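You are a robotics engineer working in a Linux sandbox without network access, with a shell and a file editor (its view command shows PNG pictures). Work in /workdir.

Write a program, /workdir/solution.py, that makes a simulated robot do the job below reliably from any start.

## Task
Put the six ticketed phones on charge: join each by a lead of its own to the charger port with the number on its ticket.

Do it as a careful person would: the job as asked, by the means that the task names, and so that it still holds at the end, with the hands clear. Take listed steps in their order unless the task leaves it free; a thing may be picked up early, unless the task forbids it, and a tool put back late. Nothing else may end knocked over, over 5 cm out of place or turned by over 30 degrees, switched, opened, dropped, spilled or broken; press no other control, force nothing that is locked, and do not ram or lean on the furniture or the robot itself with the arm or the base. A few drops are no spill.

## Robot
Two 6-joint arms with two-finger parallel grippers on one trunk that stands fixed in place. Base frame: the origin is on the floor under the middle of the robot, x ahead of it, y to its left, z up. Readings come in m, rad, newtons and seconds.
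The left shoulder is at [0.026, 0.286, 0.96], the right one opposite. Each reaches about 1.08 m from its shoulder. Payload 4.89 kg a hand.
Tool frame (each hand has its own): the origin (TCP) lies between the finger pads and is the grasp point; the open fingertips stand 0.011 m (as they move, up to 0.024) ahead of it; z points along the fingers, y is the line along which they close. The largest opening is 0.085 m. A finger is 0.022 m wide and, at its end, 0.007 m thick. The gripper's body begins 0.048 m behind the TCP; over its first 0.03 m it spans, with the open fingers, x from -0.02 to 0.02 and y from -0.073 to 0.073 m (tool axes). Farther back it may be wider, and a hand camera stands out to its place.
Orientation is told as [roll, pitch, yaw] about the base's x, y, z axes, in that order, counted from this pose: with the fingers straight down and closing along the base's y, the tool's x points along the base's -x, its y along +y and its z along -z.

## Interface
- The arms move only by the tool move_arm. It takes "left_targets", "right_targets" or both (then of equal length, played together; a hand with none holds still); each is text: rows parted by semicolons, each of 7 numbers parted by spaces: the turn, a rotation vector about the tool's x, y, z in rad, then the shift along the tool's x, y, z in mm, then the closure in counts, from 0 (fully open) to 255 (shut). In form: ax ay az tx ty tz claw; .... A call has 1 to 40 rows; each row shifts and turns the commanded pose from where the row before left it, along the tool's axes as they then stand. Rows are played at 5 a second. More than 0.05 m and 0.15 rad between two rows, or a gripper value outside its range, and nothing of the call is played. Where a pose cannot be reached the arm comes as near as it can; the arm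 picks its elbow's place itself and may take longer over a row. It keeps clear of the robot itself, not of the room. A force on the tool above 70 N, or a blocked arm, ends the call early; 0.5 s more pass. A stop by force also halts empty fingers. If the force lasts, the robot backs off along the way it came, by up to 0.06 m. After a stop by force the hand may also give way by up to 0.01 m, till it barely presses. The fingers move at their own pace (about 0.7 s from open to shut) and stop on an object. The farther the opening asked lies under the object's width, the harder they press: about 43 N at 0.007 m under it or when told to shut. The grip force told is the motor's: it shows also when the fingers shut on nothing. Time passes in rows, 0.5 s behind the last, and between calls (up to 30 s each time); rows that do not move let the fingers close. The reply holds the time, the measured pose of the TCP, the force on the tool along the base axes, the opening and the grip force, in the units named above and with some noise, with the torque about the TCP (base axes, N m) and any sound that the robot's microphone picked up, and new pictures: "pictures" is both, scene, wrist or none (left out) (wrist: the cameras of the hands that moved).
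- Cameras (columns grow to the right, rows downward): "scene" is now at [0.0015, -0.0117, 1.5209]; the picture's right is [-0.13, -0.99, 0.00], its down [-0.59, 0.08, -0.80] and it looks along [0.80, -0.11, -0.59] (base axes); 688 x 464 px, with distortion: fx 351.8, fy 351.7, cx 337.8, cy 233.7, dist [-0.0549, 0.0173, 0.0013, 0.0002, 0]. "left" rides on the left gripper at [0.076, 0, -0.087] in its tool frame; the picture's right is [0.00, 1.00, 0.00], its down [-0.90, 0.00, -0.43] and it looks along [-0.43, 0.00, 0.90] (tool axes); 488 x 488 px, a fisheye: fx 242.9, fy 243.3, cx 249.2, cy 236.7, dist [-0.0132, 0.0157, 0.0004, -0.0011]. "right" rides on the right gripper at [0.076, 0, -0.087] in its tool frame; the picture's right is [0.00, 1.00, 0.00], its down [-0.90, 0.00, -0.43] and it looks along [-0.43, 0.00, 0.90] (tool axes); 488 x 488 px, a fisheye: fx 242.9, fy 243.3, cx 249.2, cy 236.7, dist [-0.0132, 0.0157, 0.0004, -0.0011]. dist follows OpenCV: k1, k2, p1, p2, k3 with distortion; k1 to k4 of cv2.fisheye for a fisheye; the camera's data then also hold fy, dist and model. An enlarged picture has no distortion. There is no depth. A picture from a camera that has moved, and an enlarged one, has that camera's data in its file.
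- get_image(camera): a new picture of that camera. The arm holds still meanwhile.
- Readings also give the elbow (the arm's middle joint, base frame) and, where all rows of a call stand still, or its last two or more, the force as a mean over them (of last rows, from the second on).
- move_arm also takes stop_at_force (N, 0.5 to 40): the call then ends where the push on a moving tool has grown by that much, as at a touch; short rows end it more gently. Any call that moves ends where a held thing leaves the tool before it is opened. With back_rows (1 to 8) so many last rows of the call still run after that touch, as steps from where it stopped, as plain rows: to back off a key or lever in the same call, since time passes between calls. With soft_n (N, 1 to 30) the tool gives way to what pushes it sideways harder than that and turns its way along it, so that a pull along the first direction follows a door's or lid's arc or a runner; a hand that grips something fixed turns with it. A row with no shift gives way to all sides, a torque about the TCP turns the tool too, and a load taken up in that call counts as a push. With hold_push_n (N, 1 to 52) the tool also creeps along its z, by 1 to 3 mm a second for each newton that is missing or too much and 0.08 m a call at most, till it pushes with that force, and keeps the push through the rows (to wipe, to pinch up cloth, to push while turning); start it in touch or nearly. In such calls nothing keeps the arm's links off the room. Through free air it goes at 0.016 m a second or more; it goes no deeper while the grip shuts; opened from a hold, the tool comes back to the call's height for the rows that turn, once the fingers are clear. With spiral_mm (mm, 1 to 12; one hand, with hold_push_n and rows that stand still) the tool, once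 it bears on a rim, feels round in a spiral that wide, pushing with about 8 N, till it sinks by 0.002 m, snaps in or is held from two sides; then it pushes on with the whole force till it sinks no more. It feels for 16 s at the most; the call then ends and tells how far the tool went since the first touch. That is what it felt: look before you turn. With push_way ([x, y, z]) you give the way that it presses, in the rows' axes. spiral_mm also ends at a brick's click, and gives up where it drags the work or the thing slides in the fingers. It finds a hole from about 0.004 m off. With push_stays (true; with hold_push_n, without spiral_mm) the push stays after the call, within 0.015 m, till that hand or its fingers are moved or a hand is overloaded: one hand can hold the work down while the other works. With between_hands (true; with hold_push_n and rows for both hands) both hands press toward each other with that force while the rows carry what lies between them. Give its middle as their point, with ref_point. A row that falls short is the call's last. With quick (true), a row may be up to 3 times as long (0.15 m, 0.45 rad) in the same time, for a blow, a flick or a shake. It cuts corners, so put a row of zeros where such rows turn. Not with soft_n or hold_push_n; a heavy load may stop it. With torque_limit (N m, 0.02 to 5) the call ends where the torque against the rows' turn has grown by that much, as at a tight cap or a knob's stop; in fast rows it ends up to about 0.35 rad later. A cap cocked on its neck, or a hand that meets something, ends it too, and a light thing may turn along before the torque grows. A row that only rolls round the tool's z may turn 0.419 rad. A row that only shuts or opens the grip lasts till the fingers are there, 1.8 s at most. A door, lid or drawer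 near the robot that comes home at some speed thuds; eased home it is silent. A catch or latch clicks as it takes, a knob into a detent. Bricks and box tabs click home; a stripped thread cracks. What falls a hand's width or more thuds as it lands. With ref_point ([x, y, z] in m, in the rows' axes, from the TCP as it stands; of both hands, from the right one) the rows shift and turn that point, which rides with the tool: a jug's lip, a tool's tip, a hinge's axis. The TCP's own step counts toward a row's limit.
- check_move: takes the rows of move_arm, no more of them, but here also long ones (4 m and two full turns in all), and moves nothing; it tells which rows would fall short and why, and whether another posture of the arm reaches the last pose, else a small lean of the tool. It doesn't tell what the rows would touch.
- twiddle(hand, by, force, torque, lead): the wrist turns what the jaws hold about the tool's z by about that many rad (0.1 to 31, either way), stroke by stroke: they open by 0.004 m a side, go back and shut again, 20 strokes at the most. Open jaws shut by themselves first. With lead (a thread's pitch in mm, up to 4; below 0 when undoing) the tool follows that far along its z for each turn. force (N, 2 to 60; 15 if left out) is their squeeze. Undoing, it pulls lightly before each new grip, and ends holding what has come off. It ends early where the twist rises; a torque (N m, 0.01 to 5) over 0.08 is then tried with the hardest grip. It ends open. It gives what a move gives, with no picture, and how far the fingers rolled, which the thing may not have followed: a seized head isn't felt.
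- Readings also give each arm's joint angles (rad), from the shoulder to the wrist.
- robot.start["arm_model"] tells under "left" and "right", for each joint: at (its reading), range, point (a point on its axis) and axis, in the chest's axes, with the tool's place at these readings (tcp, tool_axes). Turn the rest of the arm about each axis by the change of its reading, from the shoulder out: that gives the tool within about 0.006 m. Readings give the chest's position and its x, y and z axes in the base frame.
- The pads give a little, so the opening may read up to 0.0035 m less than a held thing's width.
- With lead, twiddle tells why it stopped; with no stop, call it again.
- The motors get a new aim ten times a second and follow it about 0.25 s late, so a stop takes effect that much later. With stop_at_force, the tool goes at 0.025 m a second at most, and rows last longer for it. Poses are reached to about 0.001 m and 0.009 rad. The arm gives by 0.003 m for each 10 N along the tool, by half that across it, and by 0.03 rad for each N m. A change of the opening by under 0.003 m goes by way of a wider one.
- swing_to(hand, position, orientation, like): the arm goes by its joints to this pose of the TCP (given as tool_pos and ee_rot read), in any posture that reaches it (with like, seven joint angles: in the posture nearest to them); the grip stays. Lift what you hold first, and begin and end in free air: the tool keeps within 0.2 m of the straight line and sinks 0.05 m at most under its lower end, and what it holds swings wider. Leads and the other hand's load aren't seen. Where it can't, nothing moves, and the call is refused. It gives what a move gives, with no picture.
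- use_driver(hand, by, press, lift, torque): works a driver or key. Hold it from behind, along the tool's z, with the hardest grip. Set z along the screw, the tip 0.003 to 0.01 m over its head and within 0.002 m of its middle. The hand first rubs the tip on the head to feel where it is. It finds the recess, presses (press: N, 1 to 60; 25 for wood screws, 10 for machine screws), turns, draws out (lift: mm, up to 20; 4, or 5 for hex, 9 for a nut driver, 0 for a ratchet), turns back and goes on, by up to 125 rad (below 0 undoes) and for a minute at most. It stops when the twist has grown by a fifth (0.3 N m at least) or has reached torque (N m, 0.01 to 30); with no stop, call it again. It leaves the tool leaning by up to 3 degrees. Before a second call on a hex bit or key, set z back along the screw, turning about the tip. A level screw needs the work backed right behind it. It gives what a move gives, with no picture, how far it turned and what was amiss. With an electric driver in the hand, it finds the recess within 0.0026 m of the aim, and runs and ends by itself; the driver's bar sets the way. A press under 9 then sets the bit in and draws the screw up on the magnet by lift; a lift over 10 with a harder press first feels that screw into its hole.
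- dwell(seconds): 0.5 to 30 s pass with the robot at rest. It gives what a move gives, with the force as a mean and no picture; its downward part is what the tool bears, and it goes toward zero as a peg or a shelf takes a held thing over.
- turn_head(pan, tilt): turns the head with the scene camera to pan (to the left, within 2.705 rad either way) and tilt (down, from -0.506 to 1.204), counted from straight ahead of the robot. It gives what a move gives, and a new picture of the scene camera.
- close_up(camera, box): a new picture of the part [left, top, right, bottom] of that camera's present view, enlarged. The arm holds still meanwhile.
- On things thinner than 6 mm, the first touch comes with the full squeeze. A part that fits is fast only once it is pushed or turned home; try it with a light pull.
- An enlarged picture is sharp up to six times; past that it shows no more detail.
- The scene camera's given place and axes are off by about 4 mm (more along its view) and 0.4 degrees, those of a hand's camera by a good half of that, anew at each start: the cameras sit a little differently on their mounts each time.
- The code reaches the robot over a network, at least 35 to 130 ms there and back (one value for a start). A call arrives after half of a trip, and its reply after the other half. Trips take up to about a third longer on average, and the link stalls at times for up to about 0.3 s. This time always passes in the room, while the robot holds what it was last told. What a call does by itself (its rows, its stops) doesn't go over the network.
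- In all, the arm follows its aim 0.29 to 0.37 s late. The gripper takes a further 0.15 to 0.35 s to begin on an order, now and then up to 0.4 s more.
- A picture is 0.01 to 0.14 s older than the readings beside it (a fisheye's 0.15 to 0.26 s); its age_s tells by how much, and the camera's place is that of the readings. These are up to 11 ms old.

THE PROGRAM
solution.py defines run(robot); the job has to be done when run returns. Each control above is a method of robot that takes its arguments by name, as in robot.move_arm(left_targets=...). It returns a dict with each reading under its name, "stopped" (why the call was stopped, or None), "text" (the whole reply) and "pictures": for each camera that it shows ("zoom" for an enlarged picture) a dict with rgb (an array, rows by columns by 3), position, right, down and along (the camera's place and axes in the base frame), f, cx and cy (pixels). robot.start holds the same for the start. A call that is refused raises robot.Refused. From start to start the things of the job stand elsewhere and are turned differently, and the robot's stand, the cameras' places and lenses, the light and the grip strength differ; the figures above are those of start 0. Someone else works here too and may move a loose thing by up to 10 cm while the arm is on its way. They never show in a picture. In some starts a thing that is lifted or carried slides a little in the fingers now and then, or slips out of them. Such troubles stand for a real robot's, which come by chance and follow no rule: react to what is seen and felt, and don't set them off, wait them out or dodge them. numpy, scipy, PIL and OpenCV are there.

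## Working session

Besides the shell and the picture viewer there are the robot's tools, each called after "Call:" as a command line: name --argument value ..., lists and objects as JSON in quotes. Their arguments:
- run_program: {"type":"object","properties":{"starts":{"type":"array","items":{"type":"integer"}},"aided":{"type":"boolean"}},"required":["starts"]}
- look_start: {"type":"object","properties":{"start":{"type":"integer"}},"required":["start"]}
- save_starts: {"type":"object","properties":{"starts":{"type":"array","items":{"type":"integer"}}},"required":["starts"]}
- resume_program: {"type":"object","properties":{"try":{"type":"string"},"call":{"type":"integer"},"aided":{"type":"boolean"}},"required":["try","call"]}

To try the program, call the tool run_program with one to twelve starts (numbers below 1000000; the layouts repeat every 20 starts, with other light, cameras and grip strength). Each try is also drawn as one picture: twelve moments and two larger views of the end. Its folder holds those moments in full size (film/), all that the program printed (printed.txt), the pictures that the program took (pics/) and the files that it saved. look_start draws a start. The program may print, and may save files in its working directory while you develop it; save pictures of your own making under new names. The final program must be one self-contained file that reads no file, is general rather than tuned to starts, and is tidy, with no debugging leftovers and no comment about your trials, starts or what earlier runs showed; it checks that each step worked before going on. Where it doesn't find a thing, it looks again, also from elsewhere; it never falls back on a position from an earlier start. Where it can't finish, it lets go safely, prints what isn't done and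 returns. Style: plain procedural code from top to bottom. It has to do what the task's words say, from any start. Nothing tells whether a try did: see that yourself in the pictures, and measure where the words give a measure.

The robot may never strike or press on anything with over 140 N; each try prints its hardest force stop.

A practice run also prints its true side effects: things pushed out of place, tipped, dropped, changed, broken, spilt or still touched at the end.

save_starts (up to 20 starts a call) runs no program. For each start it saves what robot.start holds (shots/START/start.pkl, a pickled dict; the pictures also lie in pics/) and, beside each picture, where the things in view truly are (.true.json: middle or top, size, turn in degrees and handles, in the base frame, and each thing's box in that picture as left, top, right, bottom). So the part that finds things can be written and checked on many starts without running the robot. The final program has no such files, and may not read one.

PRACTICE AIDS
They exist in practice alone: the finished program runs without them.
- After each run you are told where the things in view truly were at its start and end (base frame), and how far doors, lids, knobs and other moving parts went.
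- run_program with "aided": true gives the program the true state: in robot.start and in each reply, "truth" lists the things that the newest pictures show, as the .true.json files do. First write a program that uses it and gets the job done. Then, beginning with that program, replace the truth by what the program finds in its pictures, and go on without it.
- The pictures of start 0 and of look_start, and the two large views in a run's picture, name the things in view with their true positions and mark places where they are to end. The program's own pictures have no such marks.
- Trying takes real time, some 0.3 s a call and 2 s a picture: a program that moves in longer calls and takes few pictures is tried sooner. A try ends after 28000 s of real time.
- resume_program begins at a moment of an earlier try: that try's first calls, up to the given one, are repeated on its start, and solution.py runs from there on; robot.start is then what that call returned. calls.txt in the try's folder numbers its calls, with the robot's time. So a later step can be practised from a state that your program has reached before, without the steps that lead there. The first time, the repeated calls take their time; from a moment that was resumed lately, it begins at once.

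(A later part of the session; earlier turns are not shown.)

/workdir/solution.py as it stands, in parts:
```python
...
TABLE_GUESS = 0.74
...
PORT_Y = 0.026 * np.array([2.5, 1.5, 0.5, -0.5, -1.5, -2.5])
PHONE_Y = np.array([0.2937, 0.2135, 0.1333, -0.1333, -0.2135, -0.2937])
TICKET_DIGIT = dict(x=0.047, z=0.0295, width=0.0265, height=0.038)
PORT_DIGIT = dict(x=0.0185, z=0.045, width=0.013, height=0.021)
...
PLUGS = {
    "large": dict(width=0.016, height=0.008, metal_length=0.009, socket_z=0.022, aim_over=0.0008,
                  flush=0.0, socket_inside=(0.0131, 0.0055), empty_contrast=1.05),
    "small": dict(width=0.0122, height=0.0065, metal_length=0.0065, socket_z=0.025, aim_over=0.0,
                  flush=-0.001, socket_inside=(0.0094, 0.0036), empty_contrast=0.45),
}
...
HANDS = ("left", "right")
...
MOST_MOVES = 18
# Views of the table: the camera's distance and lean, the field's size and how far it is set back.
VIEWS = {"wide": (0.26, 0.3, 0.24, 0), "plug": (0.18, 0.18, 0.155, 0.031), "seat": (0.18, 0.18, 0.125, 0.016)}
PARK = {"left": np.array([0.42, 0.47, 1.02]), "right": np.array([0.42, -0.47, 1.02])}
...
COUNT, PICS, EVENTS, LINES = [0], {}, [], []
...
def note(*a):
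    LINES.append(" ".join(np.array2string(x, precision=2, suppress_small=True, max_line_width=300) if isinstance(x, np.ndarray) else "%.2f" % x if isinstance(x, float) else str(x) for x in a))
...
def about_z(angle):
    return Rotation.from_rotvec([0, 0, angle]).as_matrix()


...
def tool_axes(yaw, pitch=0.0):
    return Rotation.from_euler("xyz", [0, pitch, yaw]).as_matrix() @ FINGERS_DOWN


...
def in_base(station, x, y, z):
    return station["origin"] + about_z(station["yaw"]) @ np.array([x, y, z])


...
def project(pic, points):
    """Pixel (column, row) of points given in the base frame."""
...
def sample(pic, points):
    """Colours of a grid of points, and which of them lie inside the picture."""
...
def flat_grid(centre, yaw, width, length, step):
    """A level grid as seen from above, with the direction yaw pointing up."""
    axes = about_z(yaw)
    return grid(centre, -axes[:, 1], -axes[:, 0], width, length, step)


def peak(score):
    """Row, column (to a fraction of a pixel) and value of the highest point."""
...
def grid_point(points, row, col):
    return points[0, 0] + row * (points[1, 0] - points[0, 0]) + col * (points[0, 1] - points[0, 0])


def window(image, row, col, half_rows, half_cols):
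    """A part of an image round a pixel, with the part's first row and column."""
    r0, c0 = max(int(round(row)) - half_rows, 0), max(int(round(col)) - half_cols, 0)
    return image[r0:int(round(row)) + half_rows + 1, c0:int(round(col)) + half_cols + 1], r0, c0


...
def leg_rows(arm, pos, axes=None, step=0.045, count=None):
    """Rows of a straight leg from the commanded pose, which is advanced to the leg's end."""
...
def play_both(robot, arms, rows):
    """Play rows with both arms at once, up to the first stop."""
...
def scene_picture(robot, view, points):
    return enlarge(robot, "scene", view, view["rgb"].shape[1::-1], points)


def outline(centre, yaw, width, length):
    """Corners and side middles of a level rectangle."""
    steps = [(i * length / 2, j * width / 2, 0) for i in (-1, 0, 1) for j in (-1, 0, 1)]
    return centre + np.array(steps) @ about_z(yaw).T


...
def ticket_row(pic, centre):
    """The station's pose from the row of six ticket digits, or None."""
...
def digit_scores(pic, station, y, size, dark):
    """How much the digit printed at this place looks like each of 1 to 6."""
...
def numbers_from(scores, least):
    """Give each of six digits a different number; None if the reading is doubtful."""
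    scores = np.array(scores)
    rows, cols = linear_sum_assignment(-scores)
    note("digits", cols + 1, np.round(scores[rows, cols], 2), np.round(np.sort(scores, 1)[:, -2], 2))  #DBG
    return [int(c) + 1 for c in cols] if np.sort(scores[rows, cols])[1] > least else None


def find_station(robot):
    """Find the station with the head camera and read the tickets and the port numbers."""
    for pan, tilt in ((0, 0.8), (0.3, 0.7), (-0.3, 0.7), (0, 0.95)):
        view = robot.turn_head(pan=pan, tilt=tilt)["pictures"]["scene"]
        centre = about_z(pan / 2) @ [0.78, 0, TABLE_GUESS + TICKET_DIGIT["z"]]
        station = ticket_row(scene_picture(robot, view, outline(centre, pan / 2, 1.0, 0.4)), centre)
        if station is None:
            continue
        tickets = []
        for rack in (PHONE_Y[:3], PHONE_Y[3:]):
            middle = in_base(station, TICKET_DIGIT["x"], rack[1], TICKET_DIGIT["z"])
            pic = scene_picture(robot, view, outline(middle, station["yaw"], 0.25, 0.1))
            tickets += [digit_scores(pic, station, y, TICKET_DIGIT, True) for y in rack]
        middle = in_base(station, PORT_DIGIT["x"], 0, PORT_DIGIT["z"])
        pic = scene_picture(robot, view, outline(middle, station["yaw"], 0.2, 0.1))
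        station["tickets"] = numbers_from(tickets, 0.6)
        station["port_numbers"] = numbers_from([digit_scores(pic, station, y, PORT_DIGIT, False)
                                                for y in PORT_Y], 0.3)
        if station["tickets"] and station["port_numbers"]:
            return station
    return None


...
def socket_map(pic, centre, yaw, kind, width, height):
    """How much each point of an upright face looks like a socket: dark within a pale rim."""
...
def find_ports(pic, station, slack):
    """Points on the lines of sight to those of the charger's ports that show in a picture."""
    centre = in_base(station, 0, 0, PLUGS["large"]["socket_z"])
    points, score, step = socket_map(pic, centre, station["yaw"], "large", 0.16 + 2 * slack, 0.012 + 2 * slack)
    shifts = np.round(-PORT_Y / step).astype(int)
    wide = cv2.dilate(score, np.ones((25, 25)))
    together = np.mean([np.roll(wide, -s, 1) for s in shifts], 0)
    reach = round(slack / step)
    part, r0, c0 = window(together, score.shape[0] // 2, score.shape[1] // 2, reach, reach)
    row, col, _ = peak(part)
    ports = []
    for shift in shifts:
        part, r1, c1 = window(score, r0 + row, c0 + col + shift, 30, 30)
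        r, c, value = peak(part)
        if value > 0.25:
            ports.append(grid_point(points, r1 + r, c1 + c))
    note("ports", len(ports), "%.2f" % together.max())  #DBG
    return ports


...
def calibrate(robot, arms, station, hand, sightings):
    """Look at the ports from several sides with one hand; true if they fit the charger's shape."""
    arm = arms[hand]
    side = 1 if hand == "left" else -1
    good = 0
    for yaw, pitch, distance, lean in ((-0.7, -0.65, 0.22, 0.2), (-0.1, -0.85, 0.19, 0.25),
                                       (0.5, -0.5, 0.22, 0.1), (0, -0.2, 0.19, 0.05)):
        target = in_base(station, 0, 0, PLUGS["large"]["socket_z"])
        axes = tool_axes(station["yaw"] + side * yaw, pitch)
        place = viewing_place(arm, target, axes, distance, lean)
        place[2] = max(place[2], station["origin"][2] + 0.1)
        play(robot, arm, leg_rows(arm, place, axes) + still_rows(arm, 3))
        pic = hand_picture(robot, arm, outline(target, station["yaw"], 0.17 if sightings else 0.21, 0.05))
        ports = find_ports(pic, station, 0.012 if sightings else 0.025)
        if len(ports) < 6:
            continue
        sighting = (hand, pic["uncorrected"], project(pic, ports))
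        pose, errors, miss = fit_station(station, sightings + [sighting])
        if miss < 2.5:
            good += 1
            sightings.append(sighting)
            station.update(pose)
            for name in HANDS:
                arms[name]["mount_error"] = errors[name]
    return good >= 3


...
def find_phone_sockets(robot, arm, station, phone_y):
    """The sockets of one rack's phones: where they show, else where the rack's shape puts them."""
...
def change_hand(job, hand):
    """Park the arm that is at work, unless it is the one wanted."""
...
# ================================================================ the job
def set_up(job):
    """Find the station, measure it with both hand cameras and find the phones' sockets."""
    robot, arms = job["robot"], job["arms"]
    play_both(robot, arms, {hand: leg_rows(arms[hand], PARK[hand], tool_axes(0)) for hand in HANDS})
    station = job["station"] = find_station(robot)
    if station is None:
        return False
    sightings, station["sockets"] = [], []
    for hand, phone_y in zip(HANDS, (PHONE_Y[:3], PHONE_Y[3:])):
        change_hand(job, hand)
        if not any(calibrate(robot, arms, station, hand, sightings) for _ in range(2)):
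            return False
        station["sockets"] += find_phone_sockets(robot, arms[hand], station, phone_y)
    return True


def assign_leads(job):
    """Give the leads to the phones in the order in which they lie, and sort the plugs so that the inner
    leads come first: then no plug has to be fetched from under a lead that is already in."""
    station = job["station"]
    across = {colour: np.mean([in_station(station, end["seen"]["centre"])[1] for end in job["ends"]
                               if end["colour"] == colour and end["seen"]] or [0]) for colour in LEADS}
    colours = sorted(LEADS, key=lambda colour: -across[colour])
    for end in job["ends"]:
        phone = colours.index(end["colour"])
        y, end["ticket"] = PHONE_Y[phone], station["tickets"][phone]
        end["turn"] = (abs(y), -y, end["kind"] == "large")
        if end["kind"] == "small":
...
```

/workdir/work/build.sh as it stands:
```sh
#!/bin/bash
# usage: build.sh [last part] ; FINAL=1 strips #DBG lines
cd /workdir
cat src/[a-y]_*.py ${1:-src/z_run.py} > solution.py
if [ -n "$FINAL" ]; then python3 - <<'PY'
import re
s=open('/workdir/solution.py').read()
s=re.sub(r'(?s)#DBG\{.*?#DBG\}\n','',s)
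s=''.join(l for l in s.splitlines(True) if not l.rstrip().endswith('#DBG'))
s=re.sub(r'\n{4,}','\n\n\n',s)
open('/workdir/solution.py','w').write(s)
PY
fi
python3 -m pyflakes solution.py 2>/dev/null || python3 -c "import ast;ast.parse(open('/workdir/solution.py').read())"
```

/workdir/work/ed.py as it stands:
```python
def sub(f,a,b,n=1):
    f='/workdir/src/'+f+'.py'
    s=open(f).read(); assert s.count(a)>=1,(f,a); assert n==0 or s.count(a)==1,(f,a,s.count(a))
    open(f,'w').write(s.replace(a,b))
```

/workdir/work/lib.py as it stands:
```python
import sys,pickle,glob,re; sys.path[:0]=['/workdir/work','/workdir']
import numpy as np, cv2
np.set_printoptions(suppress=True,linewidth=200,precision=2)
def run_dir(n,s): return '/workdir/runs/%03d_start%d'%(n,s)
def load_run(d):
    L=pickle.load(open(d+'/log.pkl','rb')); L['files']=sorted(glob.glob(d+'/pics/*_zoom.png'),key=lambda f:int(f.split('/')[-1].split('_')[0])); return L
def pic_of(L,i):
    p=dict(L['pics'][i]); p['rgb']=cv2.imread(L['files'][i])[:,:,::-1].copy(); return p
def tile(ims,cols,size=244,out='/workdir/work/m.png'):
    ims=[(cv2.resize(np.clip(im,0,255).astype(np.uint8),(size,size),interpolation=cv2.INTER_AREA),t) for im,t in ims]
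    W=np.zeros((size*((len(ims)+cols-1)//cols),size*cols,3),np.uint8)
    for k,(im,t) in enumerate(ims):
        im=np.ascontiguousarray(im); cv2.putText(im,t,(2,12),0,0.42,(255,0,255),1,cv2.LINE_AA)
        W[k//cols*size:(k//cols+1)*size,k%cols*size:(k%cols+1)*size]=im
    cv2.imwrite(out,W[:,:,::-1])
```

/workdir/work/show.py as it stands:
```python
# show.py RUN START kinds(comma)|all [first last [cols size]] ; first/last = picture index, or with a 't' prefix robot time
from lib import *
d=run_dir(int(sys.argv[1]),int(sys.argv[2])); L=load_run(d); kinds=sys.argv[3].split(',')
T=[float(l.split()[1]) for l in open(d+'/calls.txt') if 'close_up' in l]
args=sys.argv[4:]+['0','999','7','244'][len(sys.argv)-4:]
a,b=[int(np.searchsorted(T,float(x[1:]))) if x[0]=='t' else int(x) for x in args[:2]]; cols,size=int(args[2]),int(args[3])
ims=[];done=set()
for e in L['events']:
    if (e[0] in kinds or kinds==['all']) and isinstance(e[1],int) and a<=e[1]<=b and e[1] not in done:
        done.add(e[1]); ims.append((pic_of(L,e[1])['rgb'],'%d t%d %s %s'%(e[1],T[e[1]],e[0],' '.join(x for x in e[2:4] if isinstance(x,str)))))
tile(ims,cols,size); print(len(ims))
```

```bash
cd /workdir/work && python3 - <<'EOF'
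from ed import sub
sub('d_station','''def find_station(robot):
    """Find the station with the head camera and read the tickets and the port numbers."""
    for pan, tilt in ((0, 0.8), (0.3, 0.7), (-0.3, 0.7), (0, 0.95)):
        view = robot.turn_head(pan=pan, tilt=tilt)["pictures"]["scene"]
        centre = about_z(pan / 2) @ [0.78, 0, TABLE_GUESS + TICKET_DIGIT["z"]]
        station = ticket_row(scene_picture(robot, view, outline(centre, pan / 2, 1.0, 0.4)), centre)
        if station is None:
            continue
        tickets = []
        for rack in (PHONE_Y[:3], PHONE_Y[3:]):
            middle = in_base(station, TICKET_DIGIT["x"], rack[1], TICKET_DIGIT["z"])
            pic = scene_picture(robot, view, outline(middle, station["yaw"], 0.25, 0.1))
            tickets += [digit_scores(pic, station, y, TICKET_DIGIT, True) for y in rack]
        middle = in_base(station, PORT_DIGIT["x"], 0, PORT_DIGIT["z"])
        pic = scene_picture(robot, view, outline(middle, station["yaw"], 0.2, 0.1))
        station["tickets"] = numbers_from(tickets, 0.6)
        station["port_numbers"] = numbers_from([digit_scores(pic, station, y, PORT_DIGIT, False)
                                                for y in PORT_Y], 0.3)
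        if station["tickets"] and station["port_numbers"]:
            return station
    return None
''','''def find_station(robot, pan, tilt):
    """Find the station in one view of the head camera and read the tickets and the port numbers."""
    view = robot.turn_head(pan=pan, tilt=tilt)["pictures"]["scene"]
    centre = about_z(pan / 2) @ [0.78, 0, TABLE_GUESS + TICKET_DIGIT["z"]]
    station = ticket_row(scene_picture(robot, view, outline(centre, pan / 2, 1.0, 0.4)), centre)
    if station is None:
        return None
    tickets = []
    for rack in (PHONE_Y[:3], PHONE_Y[3:]):
        middle = in_base(station, TICKET_DIGIT["x"], rack[1], TICKET_DIGIT["z"])
        pic = scene_picture(robot, view, outline(middle, station["yaw"], 0.25, 0.1))
        tickets += [digit_scores(pic, station, y, TICKET_DIGIT, True) for y in rack]
    middle = in_base(station, PORT_DIGIT["x"], 0, PORT_DIGIT["z"])
    pic = scene_picture(robot, view, outline(middle, station["yaw"], 0.2, 0.1))
    station["tickets"] = numbers_from(tickets, 0.6)
    station["port_numbers"] = numbers_from([digit_scores(pic, station, y, PORT_DIGIT, False) for y in PORT_Y], 0.3)
    return station if station["tickets"] and station["port_numbers"] else None
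''')
sub('d_station','''    """Points on the lines of sight to those of the charger's ports that show in a picture."""
    centre = in_base(station, 0, 0, PLUGS["large"]["socket_z"])
    points, score, step = socket_map(pic, centre, station["yaw"], "large", 0.16 + 2 * slack, 0.012 + 2 * slack)
    shifts = np.round(-PORT_Y / step).astype(int)
    wide = cv2.dilate(score, np.ones((25, 25)))
    together = np.mean([np.roll(wide, -s, 1) for s in shifts], 0)
    reach = round(slack / step)
    part, r0, c0 = window(together, score.shape[0] // 2, score.shape[1] // 2, reach, reach)
    row, col, _ = peak(part)
    ports = []
    for shift in shifts:
        part, r1, c1 = window(score, r0 + row, c0 + col + shift, 30, 30)
        r, c, value = peak(part)
        if value > 0.25:
            ports.append(grid_point(points, r1 + r, c1 + c))
    note("ports", len(ports), "%.2f" % together.max())  #DBG
    return ports
''','''    """Points on the lines of sight to those of the charger's ports that show in a picture. The station may
    be up to slack away from where it is thought to be."""
    rows = []
    for depth in np.arange(-slack, slack + 0.001, 0.004):
        centre = in_base(station, depth, 0, PLUGS["large"]["socket_z"])
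        points, score, step = socket_map(pic, centre, station["yaw"], "large", 0.16 + 2 * slack, 0.012 + 2 * slack)
        shifts, reach = np.round(-PORT_Y / step).astype(int), round(slack / step)
        wide = cv2.dilate(score, np.ones((25, 25)))
        together = np.mean([np.roll(wide, -s, 1) for s in shifts], 0)
        part, r0, c0 = window(together, score.shape[0] // 2, score.shape[1] // 2, reach, reach)
        row, col, likeness = peak(part)
        ports = []
        for shift in shifts:
            part, r1, c1 = window(score, r0 + row, c0 + col + shift, 30, 30)
            r, c, value = peak(part)
            if value > 0.25:
                ports.append(grid_point(points, r1 + r, c1 + c))
        rows.append((likeness, ports))
    note("ports", len(max(rows, key=lambda row: row[0])[1]), "%.2f" % max(r[0] for r in rows), int(np.argmax([r[0] for r in rows])) - len(rows) // 2)  #DBG
    return max(rows, key=lambda row: row[0])[1]
''')
sub('d_station','find_ports(pic, station, 0.012 if sightings else 0.025)','find_ports(pic, station, 0.012 if sightings else 0.036)')
sub('d_station','0.17 if sightings else 0.21','0.17 if sightings else 0.23')
sub('z_run','''def set_up(job):
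    """Find the station, measure it with both hand cameras and find the phones' sockets."""
    robot, arms = job["robot"], job["arms"]
    play_both(robot, arms, {hand: leg_rows(arms[hand], PARK[hand], tool_axes(0)) for hand in HANDS})
    station = job["station"] = find_station(robot)
    if station is None:
        return False
    sightings, station["sockets"] = [], []
''','''def measure_station(job, station):
    """Measure the station with both hand cameras and find the phones' sockets; true if that worked."""
    robot, arms = job["robot"], job["arms"]
    job["station"], sightings, station["sockets"] = station, [], []
''')
sub('z_run','''        station["sockets"] += find_phone_sockets(robot, arms[hand], station, phone_y)
    return True
''','''        station["sockets"] += find_phone_sockets(robot, arms[hand], station, phone_y)
    return True


def set_up(job):
    """Park the arms, and look for the station from one view after another until it is measured."""
    robot, arms = job["robot"], job["arms"]
    play_both(robot, arms, {hand: leg_rows(arms[hand], PARK[hand], tool_axes(0)) for hand in HANDS})
    for pan, tilt in HEAD_VIEWS:
        station = find_station(robot, pan, tilt)
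        if station and measure_station(job, station):
            return True
        change_hand(job, None)
    return False
''')
sub('a_head','''# Views of the table:''','''HEAD_VIEWS = ((0, 0.8), (0.3, 0.7), (-0.3, 0.7), (0, 0.95))
# Views of the table:''')
EOF
./build.sh; python3 - <<'EOF'
from lib import *
import solution as S,time
L=load_run(run_dir(15,168)); st=L['job']['station']
for i in (4,5,6,7):
    t=time.time(); S.find_ports(pic_of(L,i),st,0.036); print(S.LINES[-1],time.time()-t)
EOF
python3 odd.py 15 152 159 | cut -c1-3800
```

```text
ports 6 1.00 -5 5.981476545333862
ports 6 1.25 -5 6.804229497909546
ports 6 1.06 -5 5.702832937240601
ports 6 0.78 -5 5.821622848510742
== 152 t 1575 grips 43 pushes 53 snaps 12
270 grey L [-97 -83] 0.63 s-5 l4 t0 c19 cov0 | 405 NEWSPOT grey large [ -76. -143.5 0. ] | 405 grey L [ -37 -174] -0.04 s-5 l4 t0 c17 cov0 | 627 NEWSPOT grey large [ -92. -157.5 0. ] | 627 grey L [ -54 -136] -0.21 s-14 l1 t0 c16 cov1 | 653 NEWSPOT grey large [ -70. -179.5 0. ] | 653 grey L [ -82 -150] 0.01 s-28 l1 t0 c24 cov1 | o5.7 | 838 SEAT 94 blue small 0.07 -6.62 -5.80 5.35 | 878 NEWSPOT blue small [ -60. -103.3 0. ] | 878 blue s [ -53 -133] 0.21 s-2 l1 t0 c14 cov0 | 888 blue s [ -53 -136] 0.11 s-5 l4 t0 c14 cov0 | o11.9 | o11.9 | o16.5 | 1103 ['pop']
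== 159 t 1193 grips 29 pushes 13 snaps 12
270 grey L [-150 -59] 0.20 s-5 l4 t0 c17 cov0 | o0.2 | 290 white L [-115 240] -0.19 s-5 l4 t0 c16 cov0 | 365 blue s [-89 -71] -0.30 s-5 l4 t0 c17 cov0 | o2.5 | 389 NEWSPOT blue small [-50. -87.3 0. ] | 389 blue s [ -48 -130] -0.30 s-5 l4 t0 c18 cov0 | 413 NEWSPOT blue small [ -50. -111.3 0. ] | 413 blue s [-47 -73] 0.00 s-5 l4 t0 c19 cov0 | 441 NEWSPOT blue small [-56. -83.3 0. ] | 441 blue s [ -49 -111] -0.03 s-5 l4 t0 c19 cov0 | 530 NEWSPOT blue large [ -54. -125.3 0. ] | 530 blue L [-65 -92] -0.36 s-25 l1 t0 c22 cov0 | o5.5 | 593 ['pop'] | 606 SEAT 70 blue small 0.00 12.96 13.45 -22.92 | 623 search blue small
```

```bash
cd /workdir/work && python3 show.py 15 152 all t615 t960 6 230 && awk '$1=="mv"{t=$3} t>=620 && t<=700' ../runs/015_start152/log.txt | cut -c1-140 | sed 's/stopped in row.*/STOP/' | awk '$1!="mv" || /STOP/ || /heard/'
```

```text
45
SEAT 70 grey small 0.91 -0.27 0.00 0.00
NEWSPOT grey large [ -92.  -157.5    0. ]
GRIP grey large right [ -54.49 -136.81] -0.21 s-14 l1 t0 c16 cov1
  mv r 635.50 [0.77 0.79 4.5 ] [-0.    0.22 -0.11] [0.1, 0.2, 1.0] 23.00 c23.0 g0.0 STOP
pinch [0.77 0.79 4.5 ]
opening 15.90 43.00
NEWSPOT grey large [ -70.  -179.5    0. ]
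GRIP grey large right [ -82.39 -150.63] 0.01 s-28 l1 t0 c24 cov1
pinch [ 1.03  0.29 -0.3 ]
opening 5.70 39.50
  mv r 670.50 [1.93 0.2  3.18] [ 0.    1.3  -4.09] [0.4, -0.3, 1.0] 5.70 c0.0 g39.9 STOP
GRIP grey large right [ -68.97 -181.8 ] -0.13 s-5 l3 t1 c0 cov0
pinch [ 0.11  0.66 -0.9 ]
opening 15.80 42.60
gap [15.25 -0.48 -0.42]
  mv r 698.60 [16.28  0.71 -0.04] [ 0.23 12.25  4.08] [-14.9, -0.8, 4.2] 15.80 c0.0 g43.0  ['heard: snap']
```

View /workdir/work/m.png

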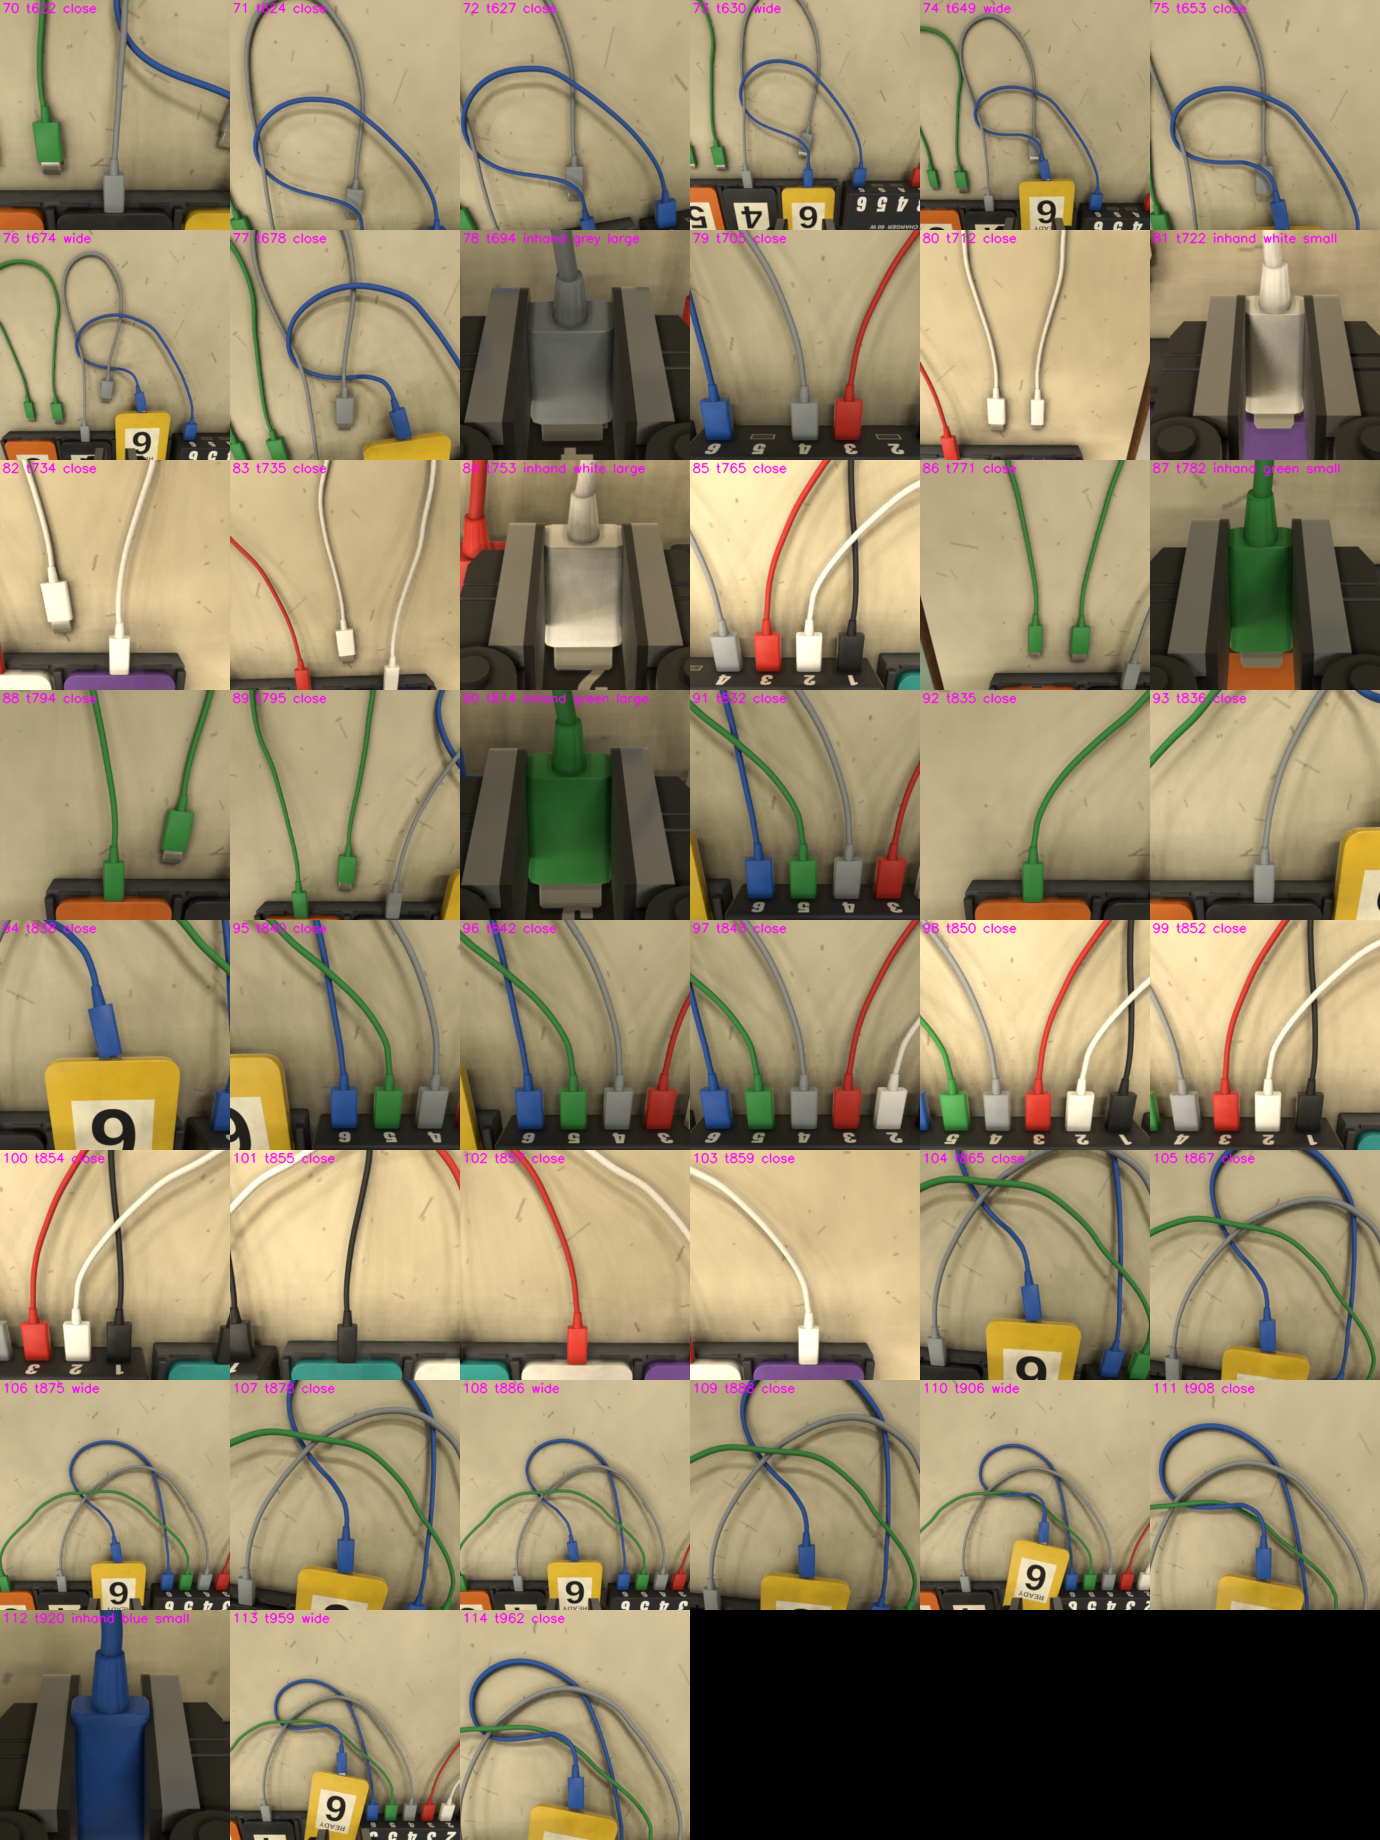

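```bash
cd /workdir/work && python3 show.py 15 159 all t520 t690 6 230 && awk '$1=="mv"{t=$3} t>=525 && t<=625' ../runs/015_start159/log.txt | cut -c1-140 | sed 's/stopped in row.*/STOP/' | awk '$1!="mv" || /STOP/ || /heard/' | cut -c1-120
```

```text
33
PICK [('blue', 's', 252), ('blue', 'l', 184)]
NEWSPOT blue large [ -54.  -125.3    0. ]
GRIP blue large right [-65.82 -92.57] -0.36 s-25 l1 t0 c22 cov0
pinch [-0.8   1.92  0.66]
opening 5.50 26.20
GRIP blue small right [-57.83 -78.56] -0.30 s-5 l1 t1 c0 cov0
pinch [ 0.44  0.81 -0.04]
opening 12.70 27.40
gap [13.6   0.25 -0.29]
  mv r 570.90 [16.28  0.77 -0.56] [ 2.   16.47 -0.01] [-19.0, -1.4, 4.1] 12.70 c0.0 g27.9  ['heard: snap']
gap [-2.61 -0.28  0.8 ]
SEAT 65 blue small 0.90 -0.49 0.00 -1.53
GRIP blue large right [ -44.56 -121.98] -0.30 s-5 l3 t1 c0 cov0
pinch [-0.92 -0.9  -0.84]
opening 16.40 28.00
  mv r 593.60 [ 1.1  -0.26 -0.04] [5.   0.   0.01] [-0.5, 0.9, -1.0] 16.10 c0.0 g27.7  ['heard: pop']
gap [14.8   0.25 -0.89]
  mv r 598.30 [17.01 -0.14  0.96] [ 4.05 10.01  1.98] [-16.3, -1.2, 5.7] 16.10 c0.0 g27.3  ['heard: snap']
gap [-0.93  0.14 -1.2 ]
SEAT 69 blue large 0.78 -0.47 0.00 2.29
SEAT 70 blue small 0.00 12.96 13.45 -22.92
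SEAT 71 blue large 0.79 -0.43 0.03 2.29
SEAT 72 black large 0.94 -1.68 -0.00 0.00
SEAT 73 black small 0.89 -1.69 -0.02 -2.29
search blue small
```

View /workdir/work/m.png

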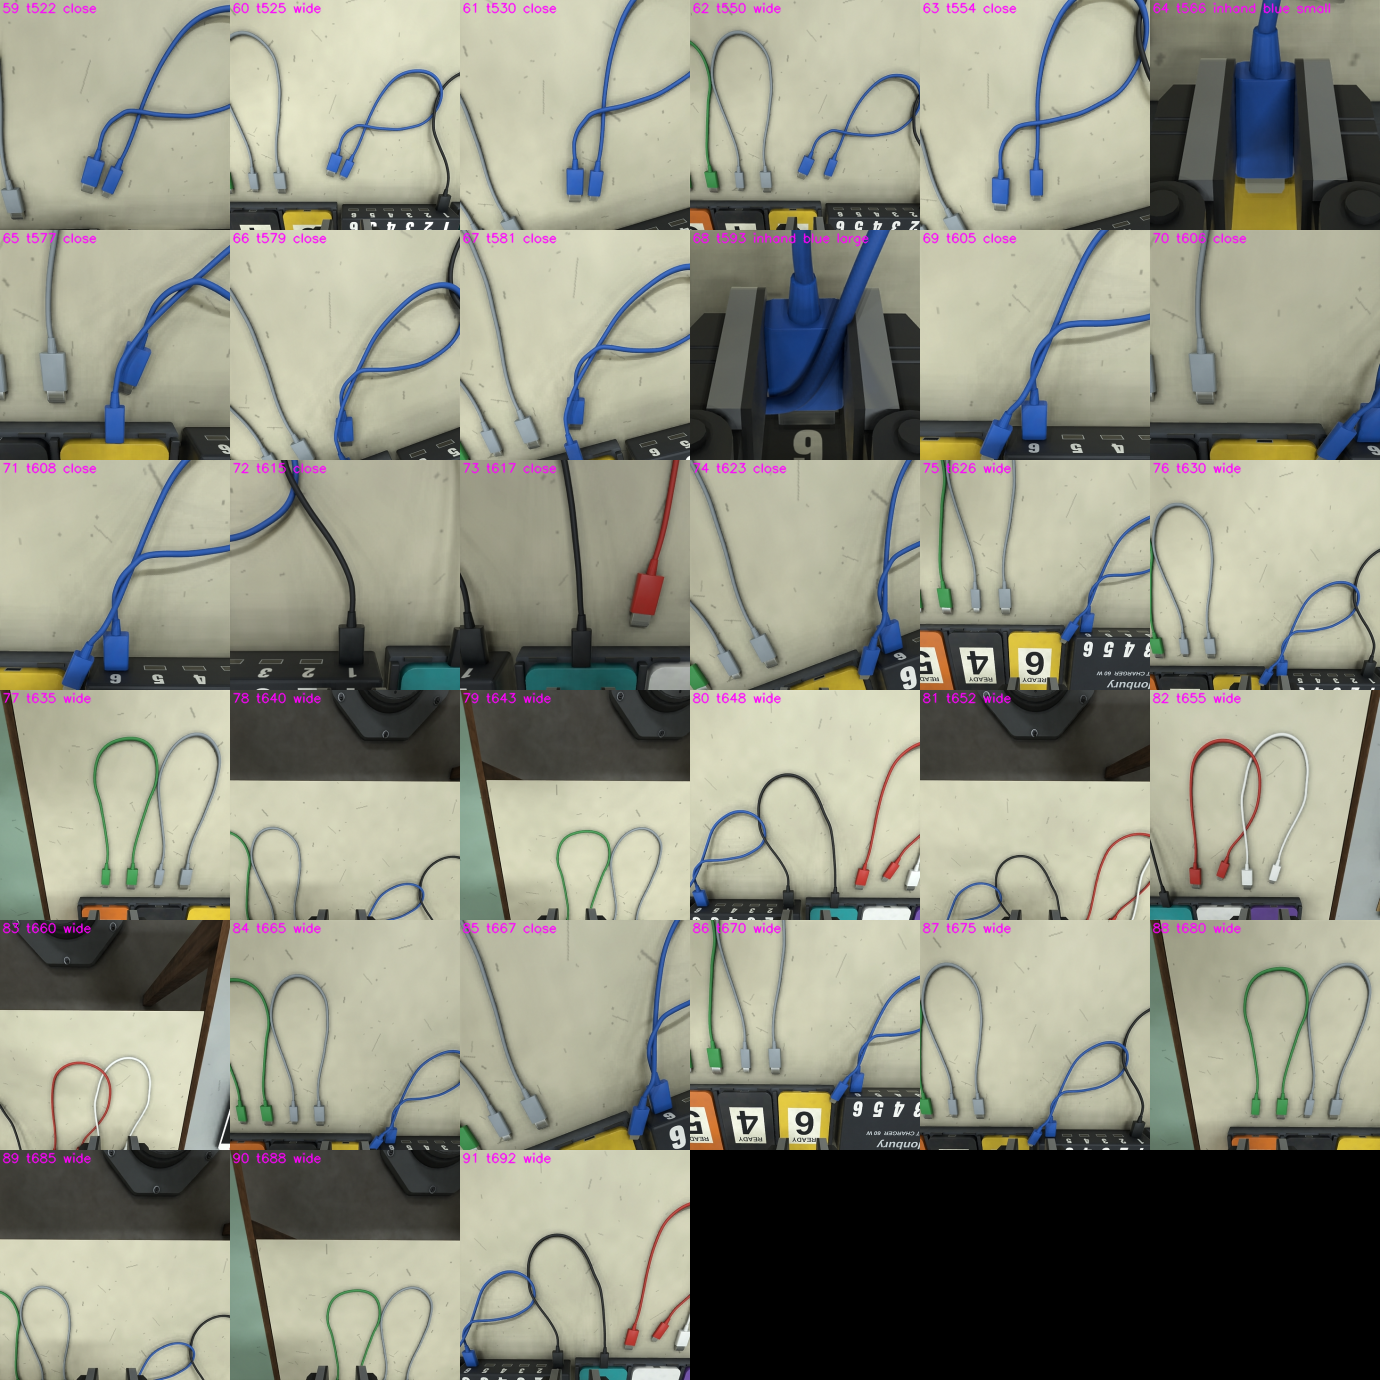

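```bash
cd /workdir
cd work; cat > t18.py <<'EOF'
from lib import *
import solution as S, json
ims=[]
for run,s in ((15,152),(15,159),(15,153),(15,148),(15,124),(14,110)):
    d=run_dir(run,s); L=load_run(d); st=L['job']['station']
    pts=S.flat_grid(S.in_base(st,-0.13,0,0.002),st['yaw'],0.76,0.28,0.0011)
    acc=np.zeros(pts.shape[:2]+(3,)); w=np.zeros(pts.shape[:2])+1e-6
    for i in range(14,18):
        p=pic_of(L,i); rgb,seen=S.sample(p,pts); uv=S.project(p,pts); k=seen*np.exp(-((uv[...,0]/p['rgb'].shape[1]-.5)**2)*60)
        acc+=rgb*k[...,None]; w+=k
    im=np.clip(acc/w[...,None],0,255).astype(np.uint8).copy(); cv2.putText(im,str(s),(5,20),0,0.7,(255,0,255),2); ims.append(im)
    print(s,[' '.join(l.split()[1:3]).replace(' large','L').replace(' small','s') for l in open(d+'/log.txt') if l.startswith('GRIP')][:15])
W=np.vstack([np.hstack(ims[i:i+2]) for i in (0,2,4)]); cv2.imwrite('m.png',W[:,:,::-1])
EOF
python3 t18.py
```

```text
152 ['reds', 'whiteL', 'whites', 'greens', 'greenL', 'blues', 'greys', 'greyL', 'blueL', 'redL', 'blacks', 'blackL', 'greyL', 'blacks', 'blackL']
159 ['whites', 'redL', 'blacks', 'blackL', 'blueL', 'greens', 'greenL', 'greys', 'greyL', 'whiteL', 'greyL', 'blueL', 'blues', 'blues', 'blues']
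153 ['whites', 'whiteL', 'reds', 'redL', 'blacks', 'blackL', 'greys', 'greens', 'greyL', 'blues', 'blueL', 'greyL', 'blackL', 'blacks', 'blackL']
148 ['whites', 'whiteL', 'reds', 'redL', 'blacks', 'blackL', 'blues', 'greyL', 'greys', 'greenL', 'greens', 'blueL', 'blacks', 'blackL', 'blackL']
124 ['whites', 'reds', 'redL', 'blacks', 'blackL', 'greenL', 'greens', 'greyL', 'blues', 'blueL', 'whiteL', 'whiteL', 'whiteL', 'whiteL', 'blacks']
110 ['whites', 'whiteL', 'reds', 'redL', 'blacks', 'blackL', 'blueL', 'greys', 'greenL', 'greens', 'greyL', 'blues', 'blueL', 'blacks', 'blackL']
```

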